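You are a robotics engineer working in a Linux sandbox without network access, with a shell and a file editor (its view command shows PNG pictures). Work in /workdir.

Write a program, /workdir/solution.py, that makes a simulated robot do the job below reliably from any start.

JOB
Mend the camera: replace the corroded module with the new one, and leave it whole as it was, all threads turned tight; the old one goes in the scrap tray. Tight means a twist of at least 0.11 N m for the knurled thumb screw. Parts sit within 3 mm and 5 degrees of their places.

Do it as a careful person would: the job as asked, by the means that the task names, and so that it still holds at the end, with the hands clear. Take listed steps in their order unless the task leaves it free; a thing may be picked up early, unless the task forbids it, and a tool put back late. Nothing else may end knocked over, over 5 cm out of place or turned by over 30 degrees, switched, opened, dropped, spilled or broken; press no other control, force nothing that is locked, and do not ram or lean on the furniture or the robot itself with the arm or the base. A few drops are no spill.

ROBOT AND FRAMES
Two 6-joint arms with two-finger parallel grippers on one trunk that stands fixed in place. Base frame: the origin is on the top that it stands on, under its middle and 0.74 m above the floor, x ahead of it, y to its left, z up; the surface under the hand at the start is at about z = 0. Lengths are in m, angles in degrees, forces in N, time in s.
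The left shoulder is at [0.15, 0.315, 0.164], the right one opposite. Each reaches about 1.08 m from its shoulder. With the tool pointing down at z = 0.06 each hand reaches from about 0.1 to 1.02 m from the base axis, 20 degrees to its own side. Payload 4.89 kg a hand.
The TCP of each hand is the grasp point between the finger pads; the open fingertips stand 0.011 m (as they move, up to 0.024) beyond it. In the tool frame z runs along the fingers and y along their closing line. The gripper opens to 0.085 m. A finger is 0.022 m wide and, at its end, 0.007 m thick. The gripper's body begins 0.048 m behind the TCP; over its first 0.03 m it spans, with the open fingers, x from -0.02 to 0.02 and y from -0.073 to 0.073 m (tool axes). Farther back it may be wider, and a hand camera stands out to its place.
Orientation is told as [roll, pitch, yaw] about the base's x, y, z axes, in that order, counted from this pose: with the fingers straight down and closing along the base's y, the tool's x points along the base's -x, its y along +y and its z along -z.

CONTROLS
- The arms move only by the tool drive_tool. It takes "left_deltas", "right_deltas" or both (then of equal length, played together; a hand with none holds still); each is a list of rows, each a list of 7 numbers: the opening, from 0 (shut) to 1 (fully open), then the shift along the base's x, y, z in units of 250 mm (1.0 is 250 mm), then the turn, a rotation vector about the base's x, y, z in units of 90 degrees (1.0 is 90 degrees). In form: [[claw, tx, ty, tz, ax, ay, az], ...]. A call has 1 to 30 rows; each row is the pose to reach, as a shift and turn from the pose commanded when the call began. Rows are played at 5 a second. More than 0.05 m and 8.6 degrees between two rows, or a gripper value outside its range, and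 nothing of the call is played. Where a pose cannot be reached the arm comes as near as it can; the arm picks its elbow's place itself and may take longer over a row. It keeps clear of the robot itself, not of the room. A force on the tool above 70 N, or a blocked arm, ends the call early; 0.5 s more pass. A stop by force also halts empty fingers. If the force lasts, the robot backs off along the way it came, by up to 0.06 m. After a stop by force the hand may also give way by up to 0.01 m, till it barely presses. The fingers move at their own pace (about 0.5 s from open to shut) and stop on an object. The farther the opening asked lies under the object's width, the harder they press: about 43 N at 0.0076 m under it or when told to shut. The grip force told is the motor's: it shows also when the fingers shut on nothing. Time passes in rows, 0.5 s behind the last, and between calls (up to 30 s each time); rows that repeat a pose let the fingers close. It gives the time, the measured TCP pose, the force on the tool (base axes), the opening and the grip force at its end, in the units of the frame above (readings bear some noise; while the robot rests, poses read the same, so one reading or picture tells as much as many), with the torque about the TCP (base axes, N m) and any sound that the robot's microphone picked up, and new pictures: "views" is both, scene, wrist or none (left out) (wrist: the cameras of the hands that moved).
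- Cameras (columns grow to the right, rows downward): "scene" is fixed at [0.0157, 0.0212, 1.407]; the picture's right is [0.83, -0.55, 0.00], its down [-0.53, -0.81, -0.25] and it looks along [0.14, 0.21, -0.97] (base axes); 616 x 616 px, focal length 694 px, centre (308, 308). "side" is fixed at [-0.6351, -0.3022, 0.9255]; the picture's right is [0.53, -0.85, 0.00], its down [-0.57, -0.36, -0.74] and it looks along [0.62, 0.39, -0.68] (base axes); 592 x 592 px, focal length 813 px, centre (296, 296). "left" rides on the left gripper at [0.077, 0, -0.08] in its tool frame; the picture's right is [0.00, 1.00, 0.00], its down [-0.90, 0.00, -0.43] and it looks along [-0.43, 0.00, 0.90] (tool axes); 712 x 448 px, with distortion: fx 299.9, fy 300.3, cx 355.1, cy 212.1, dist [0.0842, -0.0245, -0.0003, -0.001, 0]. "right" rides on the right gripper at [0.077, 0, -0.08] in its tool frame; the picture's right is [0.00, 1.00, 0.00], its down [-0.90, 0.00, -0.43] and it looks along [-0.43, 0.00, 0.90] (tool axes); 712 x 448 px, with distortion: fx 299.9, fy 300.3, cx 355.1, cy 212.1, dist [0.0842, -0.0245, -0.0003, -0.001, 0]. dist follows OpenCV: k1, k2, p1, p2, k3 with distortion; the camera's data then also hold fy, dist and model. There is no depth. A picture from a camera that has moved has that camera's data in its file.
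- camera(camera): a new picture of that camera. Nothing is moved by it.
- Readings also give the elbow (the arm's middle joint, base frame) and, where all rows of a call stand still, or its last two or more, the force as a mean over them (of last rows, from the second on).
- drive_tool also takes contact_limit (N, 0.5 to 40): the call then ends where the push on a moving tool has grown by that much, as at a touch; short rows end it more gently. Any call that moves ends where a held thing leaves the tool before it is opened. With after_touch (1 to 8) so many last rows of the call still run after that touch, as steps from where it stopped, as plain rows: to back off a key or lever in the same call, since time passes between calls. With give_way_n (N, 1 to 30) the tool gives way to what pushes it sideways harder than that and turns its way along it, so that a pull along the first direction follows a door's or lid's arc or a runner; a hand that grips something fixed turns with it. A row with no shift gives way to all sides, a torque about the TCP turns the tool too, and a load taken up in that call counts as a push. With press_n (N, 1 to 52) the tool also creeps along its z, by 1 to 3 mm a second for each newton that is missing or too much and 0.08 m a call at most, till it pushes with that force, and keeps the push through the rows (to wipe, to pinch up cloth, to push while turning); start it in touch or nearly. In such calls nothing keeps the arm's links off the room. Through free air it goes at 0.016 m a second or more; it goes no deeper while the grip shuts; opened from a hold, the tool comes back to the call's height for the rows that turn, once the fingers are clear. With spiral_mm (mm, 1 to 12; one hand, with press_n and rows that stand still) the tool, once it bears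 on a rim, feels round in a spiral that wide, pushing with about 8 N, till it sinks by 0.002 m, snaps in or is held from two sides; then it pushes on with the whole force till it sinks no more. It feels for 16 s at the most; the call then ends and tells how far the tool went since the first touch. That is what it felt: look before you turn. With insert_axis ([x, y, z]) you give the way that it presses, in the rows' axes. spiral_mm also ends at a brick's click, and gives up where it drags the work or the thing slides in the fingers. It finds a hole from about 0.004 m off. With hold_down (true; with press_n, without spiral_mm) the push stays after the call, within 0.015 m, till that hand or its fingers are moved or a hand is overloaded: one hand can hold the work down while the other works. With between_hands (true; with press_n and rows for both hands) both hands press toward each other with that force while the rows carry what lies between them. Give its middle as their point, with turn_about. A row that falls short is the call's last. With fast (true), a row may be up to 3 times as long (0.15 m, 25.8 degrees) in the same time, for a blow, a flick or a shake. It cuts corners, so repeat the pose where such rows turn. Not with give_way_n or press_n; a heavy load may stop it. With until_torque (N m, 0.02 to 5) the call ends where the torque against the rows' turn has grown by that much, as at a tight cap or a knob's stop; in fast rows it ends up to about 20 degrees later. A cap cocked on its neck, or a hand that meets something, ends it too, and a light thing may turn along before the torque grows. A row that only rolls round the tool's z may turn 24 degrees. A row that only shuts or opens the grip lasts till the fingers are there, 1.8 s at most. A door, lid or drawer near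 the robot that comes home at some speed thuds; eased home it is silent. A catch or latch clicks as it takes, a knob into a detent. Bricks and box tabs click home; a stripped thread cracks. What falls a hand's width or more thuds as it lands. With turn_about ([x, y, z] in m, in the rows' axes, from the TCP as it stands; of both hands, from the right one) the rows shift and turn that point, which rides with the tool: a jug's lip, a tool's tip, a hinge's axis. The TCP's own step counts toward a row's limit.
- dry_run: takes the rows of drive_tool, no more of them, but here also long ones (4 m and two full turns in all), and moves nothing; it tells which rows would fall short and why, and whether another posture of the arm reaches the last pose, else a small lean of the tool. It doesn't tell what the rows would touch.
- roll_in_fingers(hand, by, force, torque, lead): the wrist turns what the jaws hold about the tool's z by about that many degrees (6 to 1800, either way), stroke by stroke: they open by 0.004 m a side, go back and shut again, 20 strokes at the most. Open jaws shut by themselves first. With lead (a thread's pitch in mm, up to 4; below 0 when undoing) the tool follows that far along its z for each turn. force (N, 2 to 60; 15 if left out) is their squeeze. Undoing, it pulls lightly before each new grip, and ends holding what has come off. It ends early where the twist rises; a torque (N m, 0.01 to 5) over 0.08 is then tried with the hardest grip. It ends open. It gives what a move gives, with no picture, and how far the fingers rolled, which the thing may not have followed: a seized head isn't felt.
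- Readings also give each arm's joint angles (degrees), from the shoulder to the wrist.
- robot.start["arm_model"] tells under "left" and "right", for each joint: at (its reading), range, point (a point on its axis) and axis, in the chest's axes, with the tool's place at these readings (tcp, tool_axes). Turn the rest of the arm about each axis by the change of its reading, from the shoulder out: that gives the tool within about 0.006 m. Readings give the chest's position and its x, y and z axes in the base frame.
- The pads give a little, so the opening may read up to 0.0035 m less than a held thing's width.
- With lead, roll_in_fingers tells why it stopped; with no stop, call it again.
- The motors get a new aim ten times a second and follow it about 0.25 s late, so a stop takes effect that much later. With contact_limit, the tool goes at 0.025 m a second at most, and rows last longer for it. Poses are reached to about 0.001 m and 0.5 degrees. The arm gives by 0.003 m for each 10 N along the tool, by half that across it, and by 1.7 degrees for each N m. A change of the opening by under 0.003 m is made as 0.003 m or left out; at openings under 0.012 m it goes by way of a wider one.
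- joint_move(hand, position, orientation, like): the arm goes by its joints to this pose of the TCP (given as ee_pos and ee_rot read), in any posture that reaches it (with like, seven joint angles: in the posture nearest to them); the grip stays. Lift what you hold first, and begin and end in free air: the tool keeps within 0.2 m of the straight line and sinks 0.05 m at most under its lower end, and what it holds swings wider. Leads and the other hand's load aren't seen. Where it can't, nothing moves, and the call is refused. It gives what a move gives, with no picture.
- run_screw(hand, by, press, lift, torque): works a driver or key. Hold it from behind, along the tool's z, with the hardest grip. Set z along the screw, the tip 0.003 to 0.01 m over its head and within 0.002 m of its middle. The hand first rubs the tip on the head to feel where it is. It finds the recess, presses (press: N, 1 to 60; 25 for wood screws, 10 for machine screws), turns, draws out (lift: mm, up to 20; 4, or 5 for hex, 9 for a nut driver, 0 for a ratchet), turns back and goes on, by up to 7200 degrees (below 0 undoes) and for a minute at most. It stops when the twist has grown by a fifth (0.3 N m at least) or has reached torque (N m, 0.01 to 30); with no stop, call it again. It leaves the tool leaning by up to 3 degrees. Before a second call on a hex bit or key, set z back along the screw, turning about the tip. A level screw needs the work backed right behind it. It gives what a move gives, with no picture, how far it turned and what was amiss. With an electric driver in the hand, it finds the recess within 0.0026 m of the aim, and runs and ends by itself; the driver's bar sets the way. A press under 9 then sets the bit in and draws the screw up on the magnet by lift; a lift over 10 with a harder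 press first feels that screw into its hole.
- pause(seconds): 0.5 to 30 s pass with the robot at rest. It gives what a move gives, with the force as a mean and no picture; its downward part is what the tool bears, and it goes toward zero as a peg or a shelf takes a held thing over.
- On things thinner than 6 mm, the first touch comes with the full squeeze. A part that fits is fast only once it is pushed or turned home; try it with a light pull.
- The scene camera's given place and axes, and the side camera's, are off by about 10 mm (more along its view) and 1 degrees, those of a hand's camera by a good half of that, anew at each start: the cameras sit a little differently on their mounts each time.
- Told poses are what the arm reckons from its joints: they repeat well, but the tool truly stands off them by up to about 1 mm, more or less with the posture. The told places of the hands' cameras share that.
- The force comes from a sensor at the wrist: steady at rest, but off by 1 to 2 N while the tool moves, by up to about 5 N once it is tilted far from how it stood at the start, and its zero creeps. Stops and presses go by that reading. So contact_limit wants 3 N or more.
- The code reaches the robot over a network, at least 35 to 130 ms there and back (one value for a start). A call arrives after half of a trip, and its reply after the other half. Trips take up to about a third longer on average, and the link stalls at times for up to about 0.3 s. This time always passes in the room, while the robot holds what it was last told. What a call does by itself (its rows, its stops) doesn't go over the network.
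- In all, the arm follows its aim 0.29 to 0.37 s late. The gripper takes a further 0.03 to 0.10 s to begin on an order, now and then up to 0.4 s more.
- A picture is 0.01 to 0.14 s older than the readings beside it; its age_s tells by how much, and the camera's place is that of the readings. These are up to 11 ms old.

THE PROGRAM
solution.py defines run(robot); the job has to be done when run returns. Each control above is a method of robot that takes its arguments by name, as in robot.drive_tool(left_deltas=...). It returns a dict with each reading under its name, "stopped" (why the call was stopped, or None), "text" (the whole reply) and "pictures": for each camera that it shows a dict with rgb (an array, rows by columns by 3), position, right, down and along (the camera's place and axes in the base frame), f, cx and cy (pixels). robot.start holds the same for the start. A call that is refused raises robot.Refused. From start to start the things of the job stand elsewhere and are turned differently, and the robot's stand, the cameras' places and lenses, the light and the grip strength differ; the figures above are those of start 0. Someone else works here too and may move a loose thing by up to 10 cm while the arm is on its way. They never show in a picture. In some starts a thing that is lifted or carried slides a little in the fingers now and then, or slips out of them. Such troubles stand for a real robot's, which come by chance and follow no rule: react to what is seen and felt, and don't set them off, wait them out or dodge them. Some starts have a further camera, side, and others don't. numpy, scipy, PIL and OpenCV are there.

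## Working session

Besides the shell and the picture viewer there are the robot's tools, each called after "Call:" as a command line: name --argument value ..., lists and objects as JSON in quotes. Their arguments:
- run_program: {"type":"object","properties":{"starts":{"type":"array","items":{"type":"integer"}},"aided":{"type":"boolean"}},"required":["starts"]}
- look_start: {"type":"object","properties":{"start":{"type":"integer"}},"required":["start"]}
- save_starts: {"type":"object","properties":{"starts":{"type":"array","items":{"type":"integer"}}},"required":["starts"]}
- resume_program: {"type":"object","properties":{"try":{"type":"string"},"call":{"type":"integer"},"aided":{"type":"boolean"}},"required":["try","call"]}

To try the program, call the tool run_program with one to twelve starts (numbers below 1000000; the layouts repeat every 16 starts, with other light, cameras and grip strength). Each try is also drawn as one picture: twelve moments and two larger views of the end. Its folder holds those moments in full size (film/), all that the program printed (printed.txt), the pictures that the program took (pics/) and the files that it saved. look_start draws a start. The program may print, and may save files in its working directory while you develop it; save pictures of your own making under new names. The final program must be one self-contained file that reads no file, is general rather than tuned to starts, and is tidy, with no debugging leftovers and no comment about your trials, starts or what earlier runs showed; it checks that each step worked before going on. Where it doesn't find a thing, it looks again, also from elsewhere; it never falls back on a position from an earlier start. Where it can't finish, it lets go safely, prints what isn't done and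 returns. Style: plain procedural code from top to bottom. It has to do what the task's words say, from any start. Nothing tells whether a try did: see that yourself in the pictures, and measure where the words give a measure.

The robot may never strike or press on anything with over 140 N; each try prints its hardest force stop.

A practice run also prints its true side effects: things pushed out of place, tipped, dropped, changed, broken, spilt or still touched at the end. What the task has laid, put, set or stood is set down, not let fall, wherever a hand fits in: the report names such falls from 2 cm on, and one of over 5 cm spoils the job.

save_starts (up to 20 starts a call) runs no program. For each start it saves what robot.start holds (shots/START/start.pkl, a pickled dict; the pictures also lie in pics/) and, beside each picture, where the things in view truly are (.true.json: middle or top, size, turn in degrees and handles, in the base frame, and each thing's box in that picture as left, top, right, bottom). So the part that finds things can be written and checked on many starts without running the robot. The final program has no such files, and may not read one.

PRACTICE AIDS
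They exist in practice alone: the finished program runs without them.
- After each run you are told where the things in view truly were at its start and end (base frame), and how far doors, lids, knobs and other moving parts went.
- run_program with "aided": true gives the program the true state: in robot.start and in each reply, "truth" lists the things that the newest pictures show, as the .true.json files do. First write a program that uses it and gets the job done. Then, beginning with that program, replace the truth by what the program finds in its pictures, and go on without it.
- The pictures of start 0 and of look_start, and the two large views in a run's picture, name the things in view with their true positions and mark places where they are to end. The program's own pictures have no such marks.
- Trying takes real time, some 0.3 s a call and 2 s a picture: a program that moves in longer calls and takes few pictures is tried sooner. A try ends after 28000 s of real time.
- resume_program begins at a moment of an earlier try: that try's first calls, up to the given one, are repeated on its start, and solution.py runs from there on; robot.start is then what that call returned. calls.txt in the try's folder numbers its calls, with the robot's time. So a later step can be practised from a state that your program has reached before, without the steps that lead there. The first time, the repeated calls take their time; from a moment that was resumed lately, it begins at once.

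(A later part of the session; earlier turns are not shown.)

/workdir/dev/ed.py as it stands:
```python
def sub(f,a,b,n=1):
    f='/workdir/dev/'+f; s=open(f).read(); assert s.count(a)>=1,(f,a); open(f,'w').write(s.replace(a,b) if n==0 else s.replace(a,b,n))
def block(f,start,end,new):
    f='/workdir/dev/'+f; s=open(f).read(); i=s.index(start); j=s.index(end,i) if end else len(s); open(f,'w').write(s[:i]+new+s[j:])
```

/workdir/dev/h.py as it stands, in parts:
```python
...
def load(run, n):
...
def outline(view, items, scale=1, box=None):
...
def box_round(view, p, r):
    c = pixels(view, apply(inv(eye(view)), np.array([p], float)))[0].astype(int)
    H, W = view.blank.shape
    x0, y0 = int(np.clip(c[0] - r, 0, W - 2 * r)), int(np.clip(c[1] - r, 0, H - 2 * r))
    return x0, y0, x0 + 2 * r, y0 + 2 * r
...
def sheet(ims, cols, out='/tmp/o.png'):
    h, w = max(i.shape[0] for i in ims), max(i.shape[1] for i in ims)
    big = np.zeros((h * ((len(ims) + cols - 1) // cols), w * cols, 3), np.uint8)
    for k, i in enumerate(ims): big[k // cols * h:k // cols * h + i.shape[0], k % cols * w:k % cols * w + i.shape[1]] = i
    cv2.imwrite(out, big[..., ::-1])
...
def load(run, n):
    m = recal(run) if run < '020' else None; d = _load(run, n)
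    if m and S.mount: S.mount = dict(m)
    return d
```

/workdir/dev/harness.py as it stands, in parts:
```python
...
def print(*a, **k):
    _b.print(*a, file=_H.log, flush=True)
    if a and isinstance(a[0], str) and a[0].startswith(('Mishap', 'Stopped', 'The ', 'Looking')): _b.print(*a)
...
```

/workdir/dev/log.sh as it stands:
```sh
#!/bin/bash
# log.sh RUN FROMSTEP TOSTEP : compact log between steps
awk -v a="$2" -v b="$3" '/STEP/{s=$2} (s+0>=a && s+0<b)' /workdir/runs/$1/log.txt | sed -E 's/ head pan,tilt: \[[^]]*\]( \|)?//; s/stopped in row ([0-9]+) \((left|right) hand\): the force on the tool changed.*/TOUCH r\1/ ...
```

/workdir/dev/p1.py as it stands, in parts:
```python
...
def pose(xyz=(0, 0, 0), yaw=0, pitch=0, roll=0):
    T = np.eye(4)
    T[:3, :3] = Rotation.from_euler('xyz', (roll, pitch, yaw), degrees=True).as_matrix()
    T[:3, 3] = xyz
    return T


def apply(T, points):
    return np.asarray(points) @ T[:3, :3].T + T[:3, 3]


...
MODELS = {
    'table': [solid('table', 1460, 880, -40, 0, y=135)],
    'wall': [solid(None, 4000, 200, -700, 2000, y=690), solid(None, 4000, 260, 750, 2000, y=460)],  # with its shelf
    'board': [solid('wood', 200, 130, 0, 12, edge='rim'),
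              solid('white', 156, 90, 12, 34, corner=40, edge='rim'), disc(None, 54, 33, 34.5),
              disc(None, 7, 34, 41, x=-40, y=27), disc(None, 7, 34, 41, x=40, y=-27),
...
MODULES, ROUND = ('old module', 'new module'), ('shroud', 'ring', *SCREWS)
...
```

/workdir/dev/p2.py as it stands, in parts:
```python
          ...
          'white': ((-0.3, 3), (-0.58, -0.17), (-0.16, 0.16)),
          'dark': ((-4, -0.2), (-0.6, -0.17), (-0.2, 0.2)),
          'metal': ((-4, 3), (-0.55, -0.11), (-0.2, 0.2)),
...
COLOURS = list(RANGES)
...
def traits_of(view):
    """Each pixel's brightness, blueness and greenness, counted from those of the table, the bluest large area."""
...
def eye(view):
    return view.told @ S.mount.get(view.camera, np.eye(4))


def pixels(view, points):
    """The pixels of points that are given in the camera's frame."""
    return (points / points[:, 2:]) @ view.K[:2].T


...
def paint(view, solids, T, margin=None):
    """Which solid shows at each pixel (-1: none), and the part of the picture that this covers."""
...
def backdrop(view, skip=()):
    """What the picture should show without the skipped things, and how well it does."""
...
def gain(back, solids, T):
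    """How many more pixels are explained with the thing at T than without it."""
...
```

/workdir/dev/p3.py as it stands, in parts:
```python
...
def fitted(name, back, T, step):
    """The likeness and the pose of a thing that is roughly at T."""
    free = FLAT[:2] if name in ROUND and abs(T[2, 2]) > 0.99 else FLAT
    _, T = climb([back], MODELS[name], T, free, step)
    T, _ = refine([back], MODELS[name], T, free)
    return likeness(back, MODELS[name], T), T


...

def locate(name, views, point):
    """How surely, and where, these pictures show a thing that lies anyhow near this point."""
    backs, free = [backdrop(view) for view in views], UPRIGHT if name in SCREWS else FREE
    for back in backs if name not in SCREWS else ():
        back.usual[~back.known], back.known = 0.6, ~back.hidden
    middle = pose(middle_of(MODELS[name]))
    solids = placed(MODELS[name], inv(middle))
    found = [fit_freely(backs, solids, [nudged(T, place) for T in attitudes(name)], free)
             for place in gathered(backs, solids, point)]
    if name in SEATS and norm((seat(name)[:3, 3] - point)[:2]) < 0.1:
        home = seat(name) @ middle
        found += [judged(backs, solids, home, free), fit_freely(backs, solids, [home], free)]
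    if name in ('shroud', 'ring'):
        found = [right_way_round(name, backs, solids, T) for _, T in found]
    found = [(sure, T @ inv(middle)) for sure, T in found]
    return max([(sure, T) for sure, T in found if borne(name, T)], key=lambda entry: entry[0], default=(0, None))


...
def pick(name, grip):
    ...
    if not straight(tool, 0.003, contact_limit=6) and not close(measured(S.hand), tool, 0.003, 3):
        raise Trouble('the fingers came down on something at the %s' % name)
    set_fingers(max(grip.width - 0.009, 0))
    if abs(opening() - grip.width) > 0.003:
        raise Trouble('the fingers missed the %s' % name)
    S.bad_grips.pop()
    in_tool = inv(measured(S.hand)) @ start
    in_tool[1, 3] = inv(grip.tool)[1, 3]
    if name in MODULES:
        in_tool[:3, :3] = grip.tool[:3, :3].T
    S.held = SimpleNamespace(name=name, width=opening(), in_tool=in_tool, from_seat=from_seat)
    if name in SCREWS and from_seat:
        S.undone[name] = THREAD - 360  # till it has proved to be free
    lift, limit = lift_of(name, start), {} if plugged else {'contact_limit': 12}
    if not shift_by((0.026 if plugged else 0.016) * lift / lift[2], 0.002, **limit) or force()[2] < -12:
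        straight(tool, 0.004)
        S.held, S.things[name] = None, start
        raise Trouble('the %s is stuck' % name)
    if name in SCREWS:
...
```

```bash
cd /workdir; for r in 100 102; do grep -A16 "missed the ring" runs/043_start$r/log.txt | grep -E "LOCATE|FIT" | cut -c1-230; done; for r in 109 125; do echo == $r; grep -E "new module|Mishap|EASED|HOLD" runs/043_start$r/log.txt | cut -c1-220; done; grep -B8 -A12 "tray is not" runs/043_start112/log.txt | cut -c1-200
```

```text
  LOCATE ring sure 0.95 [ -38.3 -270.1    1.2] z([-0.001  0.037  0.999]) y64.7 tilt 2 board [-186. -186.    1.] err [0.7 0.  1.2] truth [-0.039, -0.27, 0.005] yaw 51.0 tilt 0 2.4s
  LOCATE ring sure 0.94 [ 479.6 -216.9    0.9] z([-0.006  0.001  1.   ]) y-134.7 tilt 0 board [ 92. 218.   1.] err [-0.4  0.1  0.9] truth [0.48, -0.217, 0.005] yaw 0.0 tilt 0 2.4s
== 109
  FIT new module like 0.53 [ 57.3 -61.6  15. ] z([0.284 0.959 0.   ]) y73.5 moved [1.  2.2 0. ] [ 0.   0.  -0.7] err [  31.3 -329.6    0. ] truth [0.026, 0.268, 0.015] yaw -101.0 tilt 90
  FIT new module like 0.66 [ 61.1 171.2  15. ] z([ 0.79  -0.613  0.   ]) y-37.8 moved [-4.   0.7  0. ] [ -0.    0.  -21.4] err [ 35.1 -96.8  -0. ] truth [0.026, 0.268, 0.015] yaw -101.0 tilt 90
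  FIT new module like 0.58 [248.9 238.8  15. ] z([-0.621 -0.784  0.   ]) y-128.4 moved [-1.  -1.1  0. ] [0.  0.  5.9] err [222.9 -29.2  -0. ] truth [0.026, 0.268, 0.015] yaw -101.0 tilt 90
  FIT new module like 0.51 [655.4 264.5  21. ] z([0. 0. 1.]) y51.4 moved [-1.4 -1.   0. ] [0.  0.  1.4] err [629.4  -3.5   6. ] truth [0.026, 0.268, 0.015] yaw -101.0 tilt 90
  FIT new module like 0.20 [ 86.3 129.6  15. ] z([-0.632  0.775  0.   ]) y129.2 moved [-1.6 -2.5  0. ] [  0.   -0.  -10.8] err [  60.3 -138.4   -0. ] truth [0.026, 0.268, 0.015] yaw -101.0 tilt 90
  FIT new module like 0.69 [ 23.9 269.8  15. ] z([-0.215 -0.977  0.   ]) y-102.4 moved [-1.2 -1.6  0. ] [-0.  -0.   0.6] err [-2.1  1.8 -0. ] truth [0.026, 0.268, 0.015] yaw -101.0 tilt 90
  FIT new module like 0.72 [256.5 245.6  15. ] z([0.578 0.816 0.   ]) y54.7 moved [-2.1  1.5  0. ] [ 0.   0.  -2.5] err [230.5 -22.4   0. ] truth [0.026, 0.268, 0.015] yaw -101.0 tilt 90
  FIT new module like 0.34 [244.1  -0.7  15. ] z([-0.842  0.539  0.   ]) y147.4 moved [-2.7  2.4  0. ] [ 0.  -0.   1.7] err [ 218.1 -268.7   -0. ] truth [0.026, 0.268, 0.015] yaw -101.0 tilt 90
  LOCATE new module sure 0.76 [ 25.8 269.5  15.6] z([-0.176 -0.984 -0.035]) y-10.1 tilt 92 board [ 142. -139.   16.] err [-0.2  1.5  0.6] truth [0.026, 0.268, 0.015] yaw -101.0 tilt 90 2.0s
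Done: find the new module
  HOLD left thumb screw False [0. 0. 0.] [0. 0. 0.] was err [-0.9  0.5  0.3] now err [-0.9  0.5  0.3] truth [0.402, 0.277, 0.089] yaw 166.0 tilt 90 own yaw 67.6
  HOLD right thumb screw False [0. 0. 0.] [0. 0. 0.] was err [-0.5 -0.1 -0.4] now err [-0.5 -0.1 -0.4] truth [0.341, 0.218, 0.091] yaw -15.0 tilt 90 own yaw 165.3
  HOLD cover False [0. 0. 0.] [0. 0. 0.] was err [-0.4 -0.1  0.1] now err [-0.4 -0.1  0.1] truth [0.441, 0.398, 0.109] yaw -135.0 tilt 0 own yaw -134.9
  HOLD shroud False [0. 0. 0.] [0. 0. 0.] was err [-0.2 -0.6 -0.5] now err [-0.2 -0.6 -0.5] truth [0.301, 0.518, 0.101] yaw -45.0 tilt 0 own yaw -45.0
  HOLD ring False [0. 0. 0.] [0. 0. 0.] was err [ 0.2 -0.  -0.8] now err [ 0.2 -0.  -0.8] truth [0.28, 0.577, 0.088] yaw -90.0 tilt 0 own yaw -90.1
  HOLD old module False [0. 0. 0.] [0. 0. 0.] was err [-0.5  1.   0.4] now err [-0.5  1.   0.4] truth [0.129, 0.079, 0.102] yaw 165.0 tilt 1 own yaw 165.4
  FIT new module like 0.89 [ 26.2 270.9  15. ] z([-0.152 -0.988 -0.   ]) y-8.7 moved [0.4 1.4 0. ] [ 0.  -0.   1.4] err [ 0.2  2.9 -0. ] truth [0.026, 0.268, 0.015] yaw -101.0 tilt 90
  PLAN ('new module', 'seat') left lean 55 w 0.03 stage board xy [ 281. -178.   21.] 1.4s
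  FIT new module like 0.90 [ 25.8 268.4  15. ] z([-0.206 -0.978 -0.   ]) y-11.9 moved [-0.4 -2.5  0. ] [-0.   0.  -3.2] err [-0.2  0.4 -0. ] truth [0.026, 0.268, 0.015] yaw -101.0 tilt 90
  HOLD new module False [0. 0. 0.] [0. 0. 0.] was err [-0.8  0.9 -0.3] now err [-0.8  0.9 -0.3] truth [-0.099, 0.197, 0.103] yaw -38.0 tilt 1 own yaw -128.5
  FIT new module like 0.78 [-98.9 198.6  21. ] z([0. 0. 1.]) y-120.5 moved [0.6 1.3 0. ] [0.  0.  8.2] err [ 0.1  1.6 -0. ] truth [-0.099, 0.197, 0.021] yaw -38.0 tilt 0
  FIT new module like 0.86 [-98.6 198.2  21. ] z([0. 0. 1.]) y-128.1 moved [0.9 1.  0. ] [0.  0.  0.7] err [ 0.4  1.2 -0. ] truth [-0.099, 0.197, 0.021] yaw -38.0 tilt 0
  PLAN ('new module', 'seat') left lean 7 w 0.03 seat board xy [ 0.  0. 45.] 0.1s
  FIT new module like 0.86 [-98.8 198.3  21. ] z([0. 0. 1.]) y-128.8 moved [-0.2  0.   0. ] [ 0.   0.  -0.7] err [ 0.2  1.3 -0. ] truth [-0.099, 0.197, 0.021] yaw -38.0 tilt 0
  HOLD new module False [0. 0. 0.] [0. 0. 0.] was err [-0.8  0.5 -0.2] now err [-0.8  0.5 -0.2] truth [0.225, 0.27, 0.103] yaw -45.0 tilt 1 own yaw -134.8
  EASED 6.1
  EASED 5.6
  EASED 5.7
  EASED 5.6
  EASED 5.4
  EASED 5.2
  EASED 4.7
Mishap: the new module does not go into its place
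  HOLD new module False [0. 0. 0.] [0. 0. 0.] was err [-1.1  0.5 -8.5] now err [-1.1  0.5 -8.5] truth [0.223, 0.27, 0.109] yaw -45.0 tilt 0 own yaw -44.9
  FIT new module like 0.88 [-38.7 178.4  21. ] z([0. 0. 1.]) y-128.4 moved [0.3 1.5 0. ] [0.  0.  0.3] err [ 0.3  2.4 -0. ] truth [-0.039, 0.176, 0.021] yaw -129.0 tilt 0
  PLAN ('new module', 'seat') left lean 7 w 0.03 seat board xy [-0.  0. 45.] 0.1s
  FIT new module like 0.85 [-38.9 177.8  21. ] z([0. 0. 1.]) y-128.5 moved [-0.1 -0.6  0. ] [ 0.   0.  -0.1] err [ 0.1  1.8 -0. ] truth [-0.039, 0.176, 0.021] yaw -129.0 tilt 0
  HOLD new module False [0. 0. 0.] [0. 0. 0.] was err [-0.8 -0.  -0.4] now err [-0.8 -0.  -0.4] truth [0.225, 0.27, 0.103] yaw -135.0 tilt 0 own yaw -135.0
  EASED 4.1
  FIT new module like 0.90 [224.9 271.7  45. ] z([0. 0. 1.]) y-134.8 moved [0.4 1.2 0. ] [0.  0.  0.1] err [-0.1  1.7  0. ] truth [0.225, 0.27, 0.045] yaw -135.0 tilt 1
Done: fit the new module
  HOLD ring True [-1.7 -1.7 -0.4] [-0.1  0.1 -0. ] was err [ 0.4  2.1 -0.5] now err [-1.3  0.4 -0.9] truth [0.224, 0.269, 0.087] yaw -135.0 tilt 0 own yaw -134.6
  EASED 15.3
  EASED 16.2
  EASED 15.9
  EASED -0.6
  HOLD shroud True [-0.8 -0.8  0.3] [ 0.1 -0.1  0. ] was err [ 0.6  1.2 -0.3] now err [-0.2  0.4 -0. ] truth [0.224, 0.27, 0.1] yaw -135.0 tilt 0 own yaw -134.9
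  EASED 0.4
  HOLD cover True [-1.  -1.   0.2] [-0.4  0.4  0.3] was err [ 0.8  1.  -0.2] now err [-0.   0.2  0. ] truth [0.44, 0.398, 0.11] yaw -135.0 tilt 0 own yaw -134.6
  HOLD cover False [0. 0. 0.] [0. 0. 0.] was err [-0.2  0.8  0.2] now err [-0.2  0.8  0.2] truth [0.225, 0.27, 0.109] yaw -135.0 tilt 0 own yaw -135.1
  EASED 0.2
  HOLD left thumb screw True [0. 0. 0.] [0. 0. 0.] was err [-1.3 -0.3  1.6] now err [-1.3 -0.3  1.6] truth [0.27, 0.315, 0.095] yaw 14.0 tilt 0 own yaw -135.1
  EASED 1.6
  HOLD right thumb screw True [0. 0. 0.] [0. 0. 0.] was err [0.6 0.4 2. ] now err [0.6 0.4 2. ] truth [0.18, 0.226, 0.095] yaw 31.0 tilt 1 own yaw -119.8
  EASED 2.0
== 125
  FIT new module like 0.57 [ 50.8 -76.2  21. ] z([0. 0. 1.]) y87.5 moved [ 1.8 -3.9  0. ] [0.  0.  0.5] err [  24.8 -344.2    6. ] truth [0.026, 0.268, 0.015] yaw -101.0 tilt 90
     new module [ 50.8 -76.2  21. ] z([0. 0. 1.]) y87.5 err [  24.8 -344.2    6. ] truth [0.026, 0.268, 0.015] yaw -101.0 tilt 90
  FIT new module like 0.00 [ 19.2 -39.6  21. ] z([0. 0. 1.]) y99.0 moved [-31.6  36.6   0. ] [ 0.   0.  11.5] err [  -6.8 -307.6    6. ] truth [0.026, 0.268, 0.015] yaw -101.0 tilt 90
  LOCATE new module sure 0.43 [ 64.6   9.4 100.2] z([ 0.241 -0.97   0.022]) y11.3 tilt 89 board [299.  71. 100.] err [  38.6 -258.6   85.2] truth [0.026, 0.268, 0.015] yaw -101.0 tilt 90 2.7s
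  FIT new module like 0.86 [145.5  98.   15. ] z([ 0.366 -0.931  0.   ]) y-68.5 moved [0. 0. 0.] [0. 0. 0.] err [ 119.5 -170.     0. ] truth [0.026, 0.268, 0.015] yaw -101.0 tilt 90
  FIT new module like 0.52 [260.4 341.1  21. ] z([0. 0. 1.]) y82.5 moved [1.7 0.9 0. ] [0.  0.  2.5] err [234.4  73.1   6. ] truth [0.026, 0.268, 0.015] yaw -101.0 tilt 90
  FIT new module like 0.18 [42.  49.6 15. ] z([ 0.633 -0.774  0.   ]) y-50.7 moved [5.  2.1 0. ] [ -0.    0.  -16.7] err [  16.  -218.4    0. ] truth [0.026, 0.268, 0.015] yaw -101.0 tilt 90
  FIT new module like 0.88 [ 72.  146.3  15. ] z([0.718 0.697 0.   ]) y44.2 moved [ 1.7 -1.8  0. ] [ 0.   0.  18.5] err [  46.  -121.7    0. ] truth [0.026, 0.268, 0.015] yaw -101.0 tilt 90
  FIT new module like 0.78 [ 26.1 269.   15. ] z([-0.222 -0.975  0.   ]) y-102.8 moved [-1.  -0.6  0. ] [-0.   0.  -1.4] err [0.1 1.  0. ] truth [0.026, 0.268, 0.015] yaw -101.0 tilt 90
  LOCATE new module sure 0.75 [ 25.9 268.6  15.7] z([-0.174 -0.984 -0.037]) y-9.9 tilt 92 board [ 143. -139.   16.] err [-0.1  0.6  0.7] truth [0.026, 0.268, 0.015] yaw -101.0 tilt 90 1.8s
Done: find the new module
  HOLD left thumb screw False [0. 0. 0.] [0. 0. 0.] was err [ 0.6 -0.1 -0.3] now err [ 0.6 -0.1 -0.3] truth [0.391, 0.285, 0.09] yaw -16.0 tilt 90 own yaw 164.8
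  HOLD right thumb screw False [0. 0. 0.] [0. 0. 0.] was err [ 0.6 -0.2 -0.1] now err [ 0.6 -0.2 -0.1] truth [0.351, 0.225, 0.09] yaw -15.0 tilt 90 own yaw 164.6
Mishap: the cover slipped out of the fingers
  HOLD cover False [0. 0. 0.] [0. 0. 0.] was err [ 0.5  0.7 -0.3] now err [ 0.5  0.7 -0.3] truth [0.471, 0.404, 0.109] yaw -149.0 tilt 0 own yaw -149.1
  HOLD shroud False [0. 0. 0.] [0. 0. 0.] was err [-0.6  0.3  0.7] now err [-0.6  0.3  0.7] truth [0.312, 0.504, 0.1] yaw -46.0 tilt 0 own yaw -45.3
  HOLD ring False [0. 0. 0.] [0. 0. 0.] was err [-0.2 -0.2 -0.3] now err [-0.2 -0.2 -0.3] truth [0.272, 0.104, 0.087] yaw -135.0 tilt 0 own yaw -134.9
  HOLD old module False [0. 0. 0.] [0. 0. 0.] was err [-0.1 -0.5 -0.5] now err [-0.1 -0.5 -0.5] truth [0.13, 0.079, 0.103] yaw 165.0 tilt 0 own yaw 165.0
  FIT new module like 0.83 [ 26.  268.9  15. ] z([-0.132 -0.991 -0.   ]) y172.4 moved [0.1 0.3 0. ] [ 0.  -0.   2.4] err [-0.   0.9 -0. ] truth [0.026, 0.268, 0.015] yaw -101.0 tilt 90
  PLAN ('new module', 'seat') left lean 55 w 0.03 stage board xy [297. -90.  21.] 1.3s
  FIT new module like 0.93 [ 26.5 267.4  15. ] z([-0.173 -0.985 -0.   ]) y170.1 moved [ 0.5 -1.5  0. ] [-0.   0.  -2.4] err [ 0.5 -0.6 -0. ] truth [0.026, 0.268, 0.015] yaw -101.0 tilt 90
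  HOLD new module False [0. 0. 0.] [0. 0. 0.] was err [0.2 0.4 1.5] now err [0.2 0.4 1.5] truth [-0.049, 0.124, 0.101] yaw 143.0 tilt 0 own yaw -127.5
  FIT new module like 0.86 [-48.3 125.2  21. ] z([0. 0. 1.]) y-127.3 moved [0.3 1.1 0. ] [0.  0.  0.3] err [ 0.7  1.2 -0. ] truth [-0.049, 0.124, 0.021] yaw 143.0 tilt 0
  FIT new module like 0.85 [-47.9 125.3  21. ] z([0. 0. 1.]) y-127.6 moved [0.7 1.2 0. ] [ 0.  0. -0.] err [ 1.1  1.3 -0. ] truth [-0.049, 0.124, 0.021] yaw 143.0 tilt 0
  PLAN ('new module', 'seat') left lean 7 w 0.03 seat board xy [ 0. -0. 45.] 0.1s
  FIT new module like 0.84 [-47.9 125.3  21. ] z([0. 0. 1.]) y-127.5 moved [-0.   0.1  0. ] [0.  0.  0.2] err [ 1.1  1.3 -0. ] truth [-0.049, 0.124, 0.021] yaw 143.0 tilt 0
  HOLD new module False [0. 0. 0.] [0. 0. 0.] was err [0.1 0.1 2.3] now err [0.1 0.1 2.3] truth [0.225, 0.27, 0.1] yaw -45.0 tilt 1 own yaw 44.8
  EASED 8.4
  EASED 8.1
  EASED 8.2
  EASED 8.2
  EASED 8.3
  EASED 8.1
  EASED 7.9
Mishap: the new module does not go into its place
  HOLD new module False [0. 0. 0.] [0. 0. 0.] was err [-0.2 -0.3  1.9] now err [-0.2 -0.3  1.9] truth [0.226, 0.269, 0.101] yaw -45.0 tilt 1 own yaw 134.7
  FIT new module like 0.89 [-48.1 185.4  21. ] z([-0.  0.  1.]) y75.0 moved [0.6 0.9 0. ] [ 0.  -0.   0.4] err [ 0.9  1.4 -0. ] truth [-0.049, 0.184, 0.021] yaw -105.0 tilt 0
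  PLAN ('new module', 'seat') left lean 7 w 0.03 seat board xy [ 0. -0. 45.] 0.1s
  FIT new module like 0.88 [-47.8 185.   21. ] z([-0.  0.  1.]) y75.5 moved [ 0.3 -0.4  0. ] [ 0.  -0.   0.4] err [ 1.2  1.  -0. ] truth [-0.049, 0.184, 0.021] yaw -105.0 tilt 0
  HOLD new module False [0. 0. 0.] [0. 0. 0.] was err [-0.1  0.3  0.1] now err [-0.1  0.3  0.1] truth [0.225, 0.27, 0.103] yaw 45.0 tilt 0 own yaw -135.1
  EASED 5.0
  FIT new module like 0.84 [230.1 267.2  45. ] z([0. 0. 1.]) y-135.3 moved [ 5.1 -3.3  0. ] [ 0.   0.  -0.4] err [ 5.1 -2.8 -0. ] truth [0.225, 0.27, 0.045] yaw 45.0 tilt 0
  LOCATE new module sure 0.87 [225.6 271.4  45.3] z([-0.001  0.006  1.   ]) y45.2 tilt 0 board [-1. -0. 45.] err [0.6 1.4 0.3] truth [0.225, 0.27, 0.045] yaw 45.0 tilt 0 1.9s
Done: fit the new module
  HOLD ring True [-0.4  0.7  0.4] [0.3 0.2 0. ] was err [-0.1  0.2 -0.6] now err [-0.5  0.8 -0.2] truth [0.225, 0.27, 0.088] yaw -135.0 tilt 1 own yaw -135.0
  EASED 0.2
  HOLD shroud True [0.9 0.9 0.6] [ 0. -0. -0.] was err [-0.2  0.2  0.3] now err [0.8 1.1 0.9] truth [0.225, 0.271, 0.1] yaw -136.0 tilt 0 own yaw -134.8
  EASED 0.7
  HOLD cover True [0.1 0.1 1.2] [-0.5  0.8  0. ] was err [0.7 0.8 0. ] now err [1.2 1.1 1.2] truth [0.47, 0.404, 0.11] yaw -149.0 tilt 0 own yaw -149.0
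  HOLD cover False [0. 0. 0.] [0. 0. 0.] was err [1.2 1.8 1.1] now err [1.2 1.8 1.1] truth [0.224, 0.269, 0.108] yaw -135.0 tilt 1 own yaw -134.8
  EASED 1.1
  HOLD left thumb screw True [0. 0. 0.] [0. 0. 0.] was err [-0.2 -0.1  4.2] now err [-0.2 -0.1  4.2] truth [0.269, 0.315, 0.092] yaw 76.0 tilt 1 own yaw -59.9
  EASED 4.5
  HOLD right thumb screw True [0. 0. 0.] [0. 0. 0.] was err [ 0.3 -0.   1.4] now err [ 0.3 -0.   1.4] truth [0.181, 0.227, 0.095] yaw -29.0 tilt 2 own yaw 180.0
  EASED 0.8
   c175 419 l pick>shift_by>straight 14 [0.1622, 0.1915, 0.0855] [0.4, 45.1, -44.8] F [0.5, 1.6, -0.7] Tz 0.2 w 0.03 heard: pop
   c176 420 l shift_part>pick>straight 3 [0.1622, 0.1914, 0.1176] [0.4, 45.1, -44.8] F [0.1, 1.9, -0.4] Tz 0.18 w 0.03 
   c177 422 l shift_part>carry_to>go 3 [0.1623, 0.1914, 0.1577] [0.4, 45.1, -44.8] F [0.4, 1.7, -0.5] Tz 0.17 w 0.03 
   c178 425 l shift_part>carry_to>go 12 [0.0712, -0.1031, 0.1581] [-0.1, 45.1, 15.1] F [1.6, 2.0, 0.3] Tz 0.23 w 0.03 
   c179 426 l shift_part>carry_to>go 3 [0.0713, -0.1039, 0.1177] [0.0, 45.0, 15.1] F [1.4, 1.9, 0.4] Tz 0.28 w 0.03 
  c180 pic v021 left ['bring', 'shift_part']
  HOLD old module False [0. 0. 0.] [0. 0. 0.] was err [-0.2 -0.  -0.4] now err [-0.2 -0.  -0.4] truth [0.06, -0.107, 0.103] yaw -75.0 tilt 1 own yaw -74.9
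  FIT tray like 0.00 [  59.4 -106.4    0. ] z([0. 0. 1.]) y44.1 moved [-0.4  0.   0. ] [0.  0.  0.7] err [-0.6  0.6 -0. ] truth None yaw -136.0 tilt None
Mishap: the tray is not where it was
   c181 427 l recover>shift_by>straight 2 [0.071, -0.1036, 0.1284] [0.0, 45.0, 15.1] F [1.6, 2.1, 0.2] Tz 0.26 w 0.03 
  c182 pic v022 left ['attempt', 'recover']
  HOLD old module False [0. 0. 0.] [0. 0. 0.] was err [-0.5  0.3 -0.7] now err [-0.5  0.3 -0.7] truth [0.06, -0.107, 0.114] yaw -75.0 tilt 1 own yaw -74.9
   c183 430 l recover>carry_to>go 7 [0.1899, -0.0077, 0.1179] [0.1, 45.0, 44.9] F [1.4, 1.3, 0.3] Tz 0.09 w 0.03 
   c184 434 l lower>shift_by>straight 14 [0.1902, -0.0077, 0.0539] [0.1, 45.0, 44.9] F [1.6, 1.4, 0.7] Tz 0.09 w 0.03 
   c185 436 l lower>shift_by>straight 14 [0.1901, -0.008, 0.0356] [0.2, 45.0, 45.0] F [1.9, 1.2, 1.8] Tz 0.08 w 0.03 stopped in row 12 (left hand): the force on the tool changed by as much as was aske
   c186 438 l set_down>let_go>set_fingers 3 [0.19, -0.008, 0.0356] [0.1, 45.0, 44.9] F [1.8, 1.4, 1.0] Tz 0.07 w 0.0386 
   c187 440 l set_down>draw_back>straight 5 [0.2203, 0.0224, 0.0783] [0.1, 45.0, 44.9] F [1.4, 1.1, 0.5] Tz 0.05 w 0.0386 
   c188 441 l attempt>recover>set_fingers 3 [0.2203, 0.0224, 0.0783] [0.1, 45.0, 44.9] F [1.6, 0.9, 0.4] Tz 0.03 w 0.0468 
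   c189 443 l recover>shift_by>straight 5 [0.2203, 0.0226, 0.1498] [0.1, 45.0, 45.0] F [1.7, 1.4, 0.2] Tz 0.07 w 0.0468 
   c190 448 l examine>look_at>go 19 [0.0819, -0.0912, 0.1537] [-3.9, 2.3, -64.2] F [0.9, 1.1, -0.3] Tz 0.02 w 0.085 
   c191 449 l examine>look_at>go 3 [0.0601, -0.1064, 0.1601] [0.1, -0.1, -75.0] F [0.5, 1.1, -0.2] Tz 0.0 w 0.085 
```

```bash
cd /workdir; for r in 109 125; do echo == $r; dev/log.sh 043_start$r 0 2 | grep -v "^   c" | cut -c1-150; done
```

```text
== 109
  c5 pic v001 left ['survey_board','look_at']
  c8 pic v002 left ['survey_board','look_at']
  c11 pic v003 left ['survey_board','look_at']
  CAL 3 share 1.00 [224.7 272.3   0. ] z([0. 0. 1.]) y-134.9 [array([ -4.7 , -2.48,-14.22]),array([ 0.31,-0.14,-0.58])] err [-0.3  2.3 -0.5] truth [0.
  FIT tray like 0.94 [126.8  76.8   0. ] z([0. 0. 1.]) y38.2 moved [0. 0. 0.] [0. 0. 0.] err [-1.2 -0.2  0. ] truth None yaw -142.0 tilt None
  FIT tray like 0.95 [128.8  77.6   0. ] z([0. 0. 1.]) y38.3 moved [0. 0. 0.] [0.  0.  0.4] err [ 0.8  0.6 -0. ] truth None yaw -142.0 tilt None
  FIT new module like 0.53 [ 57.3 -61.6  15. ] z([0.284 0.959 0.   ]) y73.5 moved [1.  2.2 0. ] [ 0.   0.  -0.7] err [  31.3 -329.6    0. ] truth [0.0
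  TABLE 1.3s 
     leaflet [441.1  94.3   0. ] z([0. 0. 1.]) y-126.2 err [ 2.1  0.3 -0. ] truth [0.439,0.094,0.133] yaw -127.0 tilt 0 
     tray [128.8  77.6   0. ] z([0. 0. 1.]) y38.3 err [ 0.8  0.6 -0. ] truth None yaw -142.0 tilt None
  c13 pic v004 left ['survey_board','look_at']
  c15 pic v005 left ['survey_board','look_at']
  c17 pic v006 left ['survey_board','look_at']
  c19 pic v007 left ['survey_board','look_at']
  CAL 7 share 0.97 [224.7 272.    0. ] z([0. 0. 1.]) y-135.0 [array([ -4.15, -3.43,-13.87]),array([ 0.21,-0.22,-0.53])] err [-0.3  2.  -0.5] truth [0.
  STEP 1 call 21
Done: find the camera
  c22 pic v008 scene ['look_again','search']
  FIT new module like 0.66 [ 61.1 171.2  15. ] z([ 0.79  -0.613  0.   ]) y-37.8 moved [-4.   0.7  0. ] [ -0.    0.  -21.4] err [ 35.1 -96.8  -0. ] tru
  FIT new module like 0.58 [248.9 238.8  15. ] z([-0.621 -0.784  0.   ]) y-128.4 moved [-1.  -1.1  0. ] [0.  0.  5.9] err [222.9 -29.2  -0. ] truth [0
  FIT new module like 0.51 [655.4 264.5  21. ] z([0. 0. 1.]) y51.4 moved [-1.4 -1.   0. ] [0.  0.  1.4] err [629.4  -3.5   6. ] truth [0.026,0.268,0.0
  c24 pic v009 left ['search','look_at']
  FIT new module like 0.20 [ 86.3 129.6  15. ] z([-0.632  0.775  0.   ]) y129.2 moved [-1.6 -2.5  0. ] [  0.   -0.  -10.8] err [  60.3 -138.4   -0. ] 
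  c26 pic v010 left ['search','look_at']
  FIT new module like 0.69 [ 23.9 269.8  15. ] z([-0.215 -0.977  0.   ]) y-102.4 moved [-1.2 -1.6  0. ] [-0.  -0.   0.6] err [-2.1  1.8 -0. ] truth [0
  FIT new module like 0.72 [256.5 245.6  15. ] z([0.578 0.816 0.   ]) y54.7 moved [-2.1  1.5  0. ] [ 0.   0.  -2.5] err [230.5 -22.4   0. ] truth [0.0
  FIT new module like 0.34 [244.1  -0.7  15. ] z([-0.842  0.539  0.   ]) y147.4 moved [-2.7  2.4  0. ] [ 0.  -0.   1.7] err [ 218.1 -268.7   -0. ] tru
  c28 pic v011 left ['examine','look_at']
  c31 pic v012 left ['examine','look_at']
  c34 pic v013 left ['examine','look_at']
  LOCATE new module sure 0.76 [ 25.8 269.5  15.6] z([-0.176 -0.984 -0.035]) y-10.1 tilt 92 board [ 142. -139.   16.] err [-0.2  1.5  0.6] truth [0.026
== 125
  c5 pic v001 left ['survey_board','look_at']
  c8 pic v002 left ['survey_board','look_at']
  c11 pic v003 left ['survey_board','look_at']
  CAL 3 share 1.00 [225.6 271.6   0. ] z([0. 0. 1.]) y-134.9 [array([ 2.24, 1.81,-5.67]),array([-0.02, 0.01,-0.08])] err [ 0.6  1.6 -0.5] truth [0.225
  FIT tray like 0.94 [127.1  76.6   0. ] z([0. 0. 1.]) y38.2 moved [0.  0.5 0. ] [ 0.   0.  -0.4] err [-0.9 -0.4 -0. ] truth None yaw -142.0 tilt None
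  FIT tray like 0.95 [130.1  77.    0. ] z([0. 0. 1.]) y38.9 moved [0. 0. 0.] [0. 0. 0.] err [ 2.1  0.  -0. ] truth None yaw -142.0 tilt None
  FIT new module like 0.57 [ 50.8 -76.2  21. ] z([0. 0. 1.]) y87.5 moved [ 1.8 -3.9  0. ] [0.  0.  0.5] err [  24.8 -344.2    6. ] truth [0.026,0.268,
  TABLE 1.4s 
     leaflet [442.7  95.1   0. ] z([0. 0. 1.]) y-126.8 err [ 3.7  0.1 -0. ] truth [0.439,0.095,0.133] yaw -127.0 tilt 0 
     tray [130.1  77.    0. ] z([0. 0. 1.]) y38.9 err [ 2.1  0.  -0. ] truth None yaw -142.0 tilt None 
     new module [ 50.8 -76.2  21. ] z([0. 0. 1.]) y87.5 err [  24.8 -344.2    6. ] truth [0.026,0.268,0.015] yaw -101.0 tilt 90
  c13 pic v004 left ['survey_board','look_at']
  c15 pic v005 left ['survey_board','look_at']
  c17 pic v006 left ['survey_board','look_at']
  c19 pic v007 left ['survey_board','look_at']
  CAL 7 share 0.96 [225.6 271.4   0. ] z([0. 0. 1.]) y-134.9 [array([ 1.77, 1.42,-5.27]),array([-0.04, 0.06,-0.01])] err [ 0.6  1.4 -0.5] truth [0.225
  STEP 1 call 21
Done: find the camera
  c23 pic v008 left ['look_again','look_at']
  FIT new module like 0.00 [ 19.2 -39.6  21. ] z([0. 0. 1.]) y99.0 moved [-31.6  36.6   0. ] [ 0.   0.  11.5] err [  -6.8 -307.6    6. ] truth [0.026,
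  c25 pic v009 left ['examine','look_at']
  c27 pic v010 left ['examine','look_at']
  c29 pic v011 left ['examine','look_at']
  LOCATE new module sure 0.43 [ 64.6   9.4 100.2] z([ 0.241 -0.97   0.022]) y11.3 tilt 89 board [299.  71. 100.] err [  38.6 -258.6   85.2] truth [0.0
  c31 pic v012 left ['examine','look_at']
  c33 pic v013 left ['examine','look_at']
  c35 pic v014 left ['examine','look_at']
  LOCATE none
  c36 pic v015 scene ['look_again','search']
  FIT new module like 0.86 [145.5  98.   15. ] z([ 0.366 -0.931  0.   ]) y-68.5 moved [0. 0. 0.] [0. 0. 0.] err [ 119.5 -170.     0. ] truth [0.026,0.
  FIT new module like 0.52 [260.4 341.1  21. ] z([0. 0. 1.]) y82.5 moved [1.7 0.9 0. ] [0.  0.  2.5] err [234.4  73.1   6. ] truth [0.026,0.268,0.015]
  FIT new module like 0.18 [42.  49.6 15. ] z([ 0.633 -0.774  0.   ]) y-50.7 moved [5.  2.1 0. ] [ -0.    0.  -16.7] err [  16.  -218.4    0. ] truth 
  c38 pic v016 left ['search','look_at']
  FIT new module like 0.88 [ 72.  146.3  15. ] z([0.718 0.697 0.   ]) y44.2 moved [ 1.7 -1.8  0. ] [ 0.   0.  18.5] err [  46.  -121.7    0. ] truth [
  FIT new module like 0.78 [ 26.1 269.   15. ] z([-0.222 -0.975  0.   ]) y-102.8 moved [-1.  -0.6  0. ] [-0.   0.  -1.4] err [0.1 1.  0. ] truth [0.02
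  c40 pic v017 left ['examine','look_at']
  c43 pic v018 left ['examine','look_at']
  c46 pic v019 left ['examine','look_at']
  LOCATE new module sure 0.75 [ 25.9 268.6  15.7] z([-0.174 -0.984 -0.037]) y-9.9 tilt 92 board [ 143. -139.   16.] err [-0.1  0.6  0.7] truth [0.026,
```

```bash
cd /workdir; cat > /tmp/a.py <<'E'
exec(open('/workdir/dev/h.py').read())
ims=[]
for run,ns in (('043_start109',(11,12,13)),('043_start125',(17,18,19))):
    views=[load(run,n)['view'] for n in ns]
    sure,T=locate('new module',views,np.array([0.026,0.268,0.03]))
    backs=[backdrop(v) for v in views]
    print(sure,[[round(gain(b,MODELS['new module'],T@pose(yaw=a))) for b in backs] for a in (0,90)])
    for v in views:
        box=box_round(v,T[:3,3],50)
        ims.append(outline(v,[],4,box))
    for v in views:
        box=box_round(v,T[:3,3],50)
        ims.append(outline(v,[(MODELS['new module'],T,(255,0,0)),(MODELS['new module'][:1],T@pose(yaw=90),(0,255,0))],4,box))
sheet(ims,3)
E
python3 /tmp/a.py
```

```text
0.7548121788917358 [[980, 1196, 725], [987, 1184, 725]]
0.7561152325757354 [[1103, 1300, 829], [1108, 1296, 829]]
```

View /tmp/o.png

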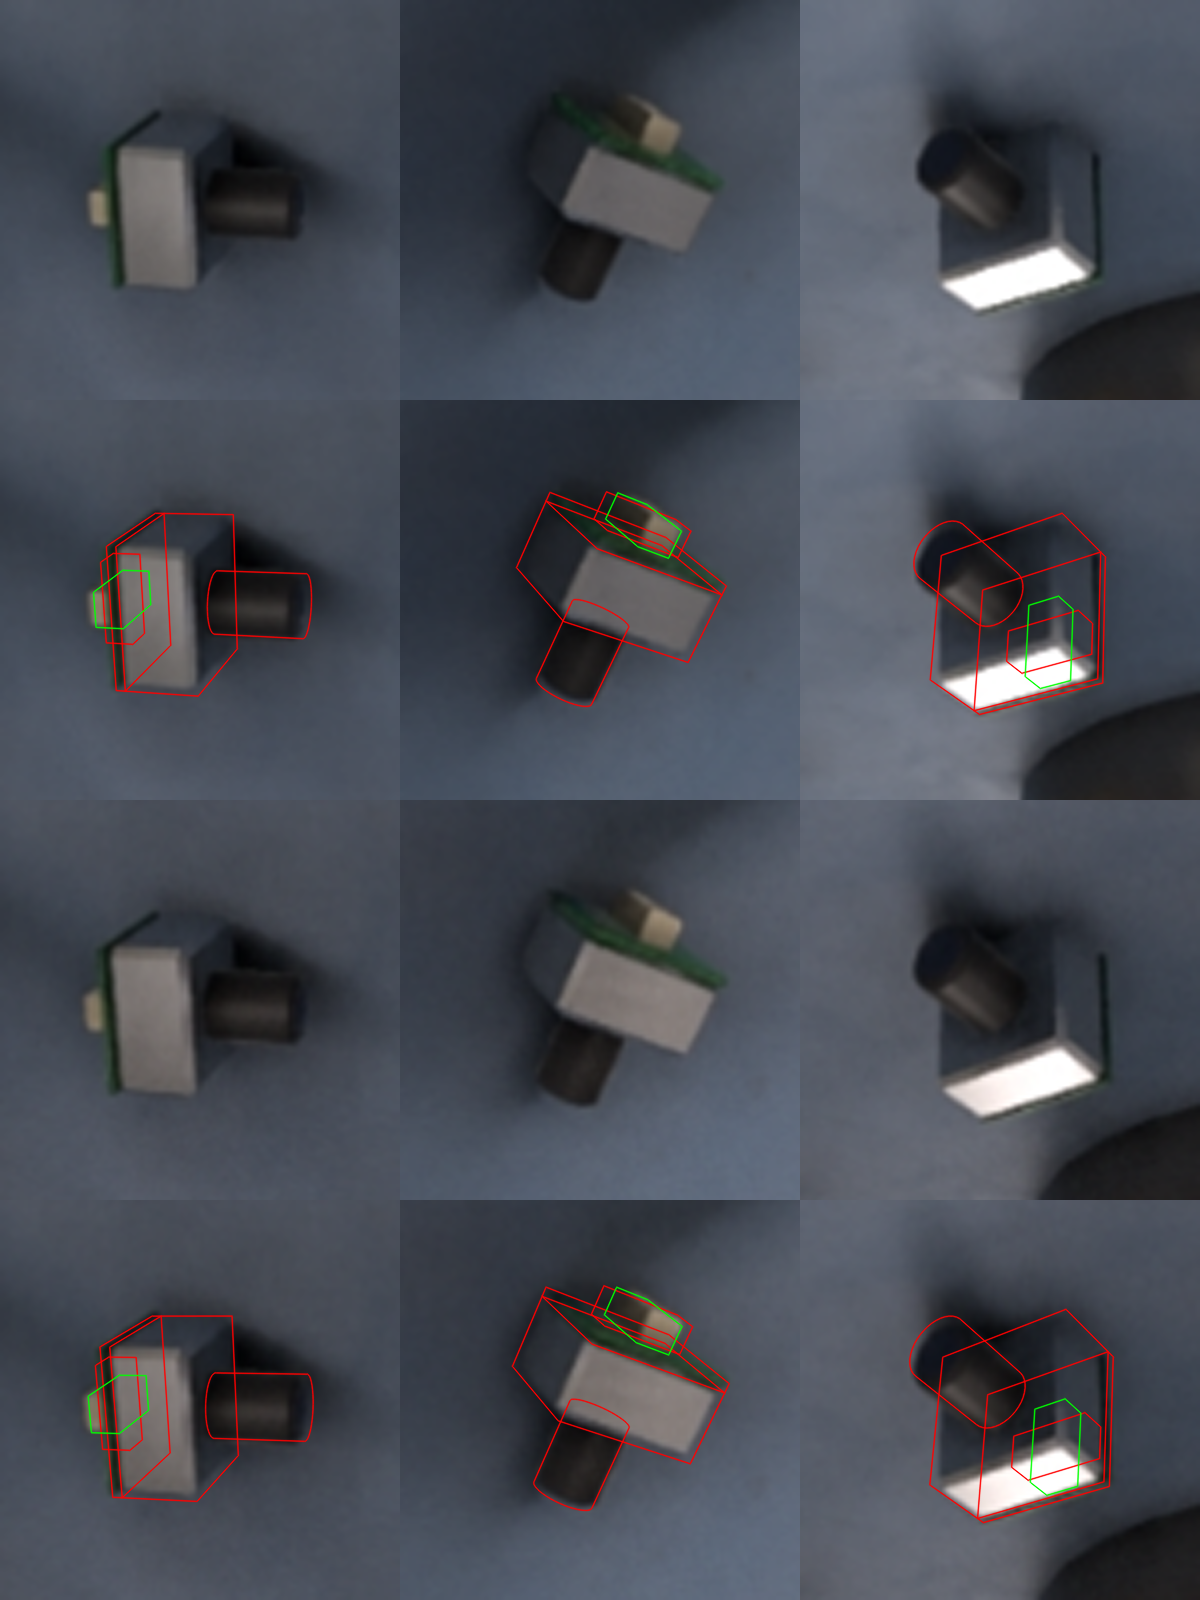

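```bash
cd /workdir; cat > /tmp/a.py <<'E'
exec(open('/workdir/dev/h.py').read())
import re
R=[]
for run in sorted(glob.glob('/workdir/runs/037_*')+glob.glob('/workdir/runs/043_*')):
    run=run.split('/')[-1]; out=[]
    for f in sorted(glob.glob('/workdir/runs/%s/v*.pkl'%run))[3:40]:
        d=pickle.load(open(f,'rb'))
        t=[t for t in d['truth'] or [] if t['name']=='new module']
        if d['cam']=='scene' or not t or t[0]['tilt']<80 or d['S']['held']: continue
        t=t[0]
        if norm(np.array(t['centre'])-d['pic']['position'])>0.3 or 'leaflet' not in d['S']['things'] and 0: continue
        d=load(run,int(f[-7:-4])); v=d['view']
        if np.abs(pixels(v,apply(inv(eye(v)),[t['centre']]))[0]-(356,224)).max()>170: continue
        b=backdrop(v,('new module',))
        like,T=fitted('new module',b,pose(t['centre'],t['yaw'])@pose(pitch=90),0.001)
        if like<0.6: continue
        tr=traits_of(v)
        res=[]
        for thr in (-0.42,-0.5):
            warm=(tr[1]<thr)&(np.abs(tr[2]-0.03)<0.13)
            c=[]
            for a in (0,90):
                shown,_=paint(v,MODELS['new module'],T@pose(yaw=a)); c.append(shown==0)
            res.append((int((warm&c[0]&~c[1]).sum()),int((warm&c[1]&~c[0]).sum())))
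        m=c[0]&c[1]
        out.append('%d/%d'%res[0]+'(%d/%d)'%res[1]+('[%.1f %.2f %.2f]'%tuple(np.median(tr[:,m],axis=1)) if m.sum()>20 and len(out)<2 else ''))
    print(run,' '.join(out),flush=True)
E
python3 /tmp/a.py
```

```text
037_start71 13/0(0/0)[-0.6 -0.39 0.38] 10/6(4/0)[-0.6 -0.43 0.11] 0/2(0/0) 3/0(0/0) 0/0(0/0) 0/0(0/0) 10/0(0/0) 18/0(0/0)
037_start72 2/0(0/0) 0/0(0/0)[-0.4 -0.34 0.11] 1/0(0/0) 0/0(0/0) 0/0(0/0) 0/0(0/0) 3/0(0/0) 1/0(0/0) 0/0(0/0) 0/0(0/0) 0/0(0/0) 2/0(0/0) 0/0(0/0)
037_start73 0/0(0/0) 3/0(0/0)[0.0 -0.46 0.11] 0/0(0/0) 0/0(0/0) 18/0(0/0)
037_start74 0/0(0/0)[-0.1 -0.36 0.10] 0/0(0/0) 0/0(0/0) 0/0(0/0) 10/0(0/0) 0/0(0/0) 0/0(0/0) 13/0(0/0)
037_start75 0/1(0/0)[-0.0 -0.47 0.11] 6/0(0/0) 0/0(0/0) 0/0(0/0) 5/0(0/0) 0/0(0/0)
037_start76 7/0(0/0)[-0.2 -0.40 0.21] 4/0(0/0)[-0.0 -0.43 0.11] 0/0(0/0)
037_start77 5/0(0/0) 0/1(0/0)[-0.6 -0.45 0.14] 0/0(0/0) 0/0(0/0) 0/0(0/0)
037_start78 
037_start79 11/0(0/0)[0.1 -0.41 0.32] 12/0(0/0)[-0.2 -0.40 0.40] 43/0(27/0) 9/0(0/0) 4/0(0/0) 7/0(0/0)
037_start80 0/0(0/0) 0/0(0/0)[0.3 -0.42 0.09] 2/0(0/0) 0/0(0/0)
037_start81 0/0(0/0) 12/0(0/0)[0.0 -0.43 0.22] 13/0(2/0) 0/0(0/0) 0/0(0/0) 0/0(0/0) 0/0(0/0)
037_start82 0/0(0/0)[-0.4 -0.41 0.14] 10/0(0/0) 0/0(0/0)
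043_start100 11/0(8/0)[0.0 -0.47 0.11] 5/0(0/0)[-0.2 -0.44 0.13] 13/0(0/0) 10/0(0/0) 0/0(0/0)
043_start101 1/0(0/0)[-0.7 -0.39 0.13] 4/0(0/0) 10/0(5/0)
043_start102 4/0(0/0)[-0.2 -0.45 0.12] 9/0(0/0) 30/0(13/0)
043_start104 0/0(0/0) 2/0(0/0) 8/0(0/0) 10/0(0/0) 5/0(0/0) 0/0(0/0)
043_start109 4/0(0/0) 0/0(0/0)[-0.6 -0.45 0.13] 0/0(0/0) 0/0(0/0) 0/0(0/0)
043_start110 
043_start112 0/0(0/0) 0/2(0/0)[0.2 -0.42 0.08] 0/0(0/0) 0/0(0/0)
043_start125 5/0(0/0) 0/0(0/0)[-0.5 -0.42 0.13] 0/0(0/0) 0/0(0/0) 0/0(0/0)
043_start131 1/1(0/0)[-0.6 -0.41 0.11] 32/0(0/0)[-0.3 -0.45 0.11] 3/0(0/0) 2/0(0/0) 6/0(0/0) 6/0(0/0) 4/0(0/0) 8/0(0/0)
043_start143 16/0(6/0)[-0.1 -0.40 0.35] 50/0(32/0)[-0.2 -0.50 0.11] 15/0(0/0) 7/0(0/0) 0/0(0/0)
043_start146 1/1(0/0)[-0.2 -0.40 0.12] 6/0(0/0) 0/0(0/0) 6/0(0/0) 0/0(0/0) 6/6(1/4) 5/0(0/0) 0/0(0/0)
043_start88 11/0(0/0) 12/0(0/0) 8/0(0/0) 11/0(1/0) 0/0(0/0) 33/0(8/0)
```

```bash
cd /workdir; cat > /tmp/e.py <<'E'
exec(open('/workdir/dev/ed.py').read())
sub('p2.py',"""          'dark': (""","""          'cream': ((-1.5, 3), (-0.8, -0.3), (0.04, 0.3)),
          'dark': (""")
sub('p3.py','''def locate(name, views, point):''','''def plug_way_round(backs, solids, T):
    """A module at T or a quarter turn from it, whichever has its plug where the pictures show more cream colour."""
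    return max((T, T @ pose(yaw=90)), key=lambda T: sum(
        back.view.suits[COLOURS.index('cream')][paint(back.view, solids, T)[0] == 0].sum() for back in backs))


def locate(name, views, point):''')
sub('p3.py','''    found = [(sure, T @ inv(middle)) for sure, T in found]''','''    if name in MODULES:
        found = [(sure, plug_way_round(backs, solids, T)) for sure, T in found]
    found = [(sure, T @ inv(middle)) for sure, T in found]''')
s=open('/tmp/a.py').read()
i=s.index("        tr=traits_of(v)"); j=s.index("    print(run,")
s=s[:i]+"""        out.append('%d/%d'%tuple(v.suits[COLOURS.index('cream')][paint(v,MODELS['new module'],T@pose(yaw=a))[0]==0].sum() for a in (0,90)))
"""+s[j:]
open('/tmp/a.py','w').write(s)
E
python3 /tmp/e.py; python3 /tmp/a.py
```

```text
037_start71 29/4 196/192 129/132 63/60 0/0 0/0 31/14 36/0
037_start72 18/0 68/69 75/60 0/0 51/52 131/131 58/54 58/54 44/48 47/53 45/48 58/54 47/48
037_start73 10/0 125/125 118/116 99/97 40/1
037_start74 120/112 4/0 56/54 95/90 110/97 112/106 77/77 41/0
037_start75 113/114 30/13 0/0 10/0 18/0 0/0
037_start76 52/43 63/58 0/0
037_start77 28/0 136/149 0/0 0/0 0/0
037_start78 
037_start79 28/11 29/8 257/202 38/19 45/39 24/0
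037_start80 10/0 51/48 23/8 0/0
037_start81 2/0 33/15 32/12 11/0 17/0 26/18 0/0
037_start82 84/89 24/8 0/0
043_start100 203/171 76/70 28/11 26/10 0/0
043_start101 75/74 14/0 24/0
043_start102 56/50 24/7 48/0
043_start104 18/0 17/0 121/107 128/114 41/32 0/0
043_start109 26/5 132/141 0/0 0/0 0/0
043_start110 
043_start112 10/0 45/52 47/44 0/0
043_start125 26/4 129/134 0/0 19/3 0/0
043_start131 132/141 161/109 130/114 54/55 130/125 110/107 47/41 22/0
043_start143 29/6 269/200 34/16 23/1 0/0
043_start146 79/82 22/6 0/0 39/32 165/157 126/123 36/30 0/0
043_start88 22/1 19/1 145/140 157/147 76/74 48/0
```

```bash
cd /workdir; sed -i "s/out.append('%d\/%d'%tuple(v.suits\[COLOURS.index('cream')\]\[paint(v,MODELS\['new module'\],T@pose(yaw=a))\[0\]==0\].sum() for a in (0,90)))/out.append('%d'%-np.diff([(v.suits[COLOURS.index('cream')][paint(v,MODELS['new module'],T@pose(yaw=a))[0]==0].astype(float)-0.35).sum() for a in (0,90)])[0])/" /tmp/a.py; python3 /tmp/a.py
```

```text
037_start71 19 24 15 26 0 0 19 15
037_start72 10 4 3 0 24 25 25 25 18 14 17 26 21
037_start73 5 14 32 22 30
037_start74 28 -1 25 10 56 40 22 24
037_start75 26 14 -9 1 17 0
037_start76 17 29 0
037_start77 16 10 0 -2 0
037_start78 
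037_start79 15 18 53 17 23 11
037_start80 4 22 13 0
037_start81 0 20 19 0 6 10 0
037_start82 20 17 0
043_start100 54 11 17 16 0
043_start101 9 5 10
043_start102 25 15 35
043_start104 9 10 32 36 14 0
043_start109 18 6 0 -1 0
043_start110 
043_start112 3 14 21 0
043_start125 15 12 0 8 0
043_start131 8 76 40 22 29 30 16 9
043_start143 19 62 19 15 0
043_start146 22 15 0 15 11 7 17 0
043_start88 11 10 34 39 23 36
```

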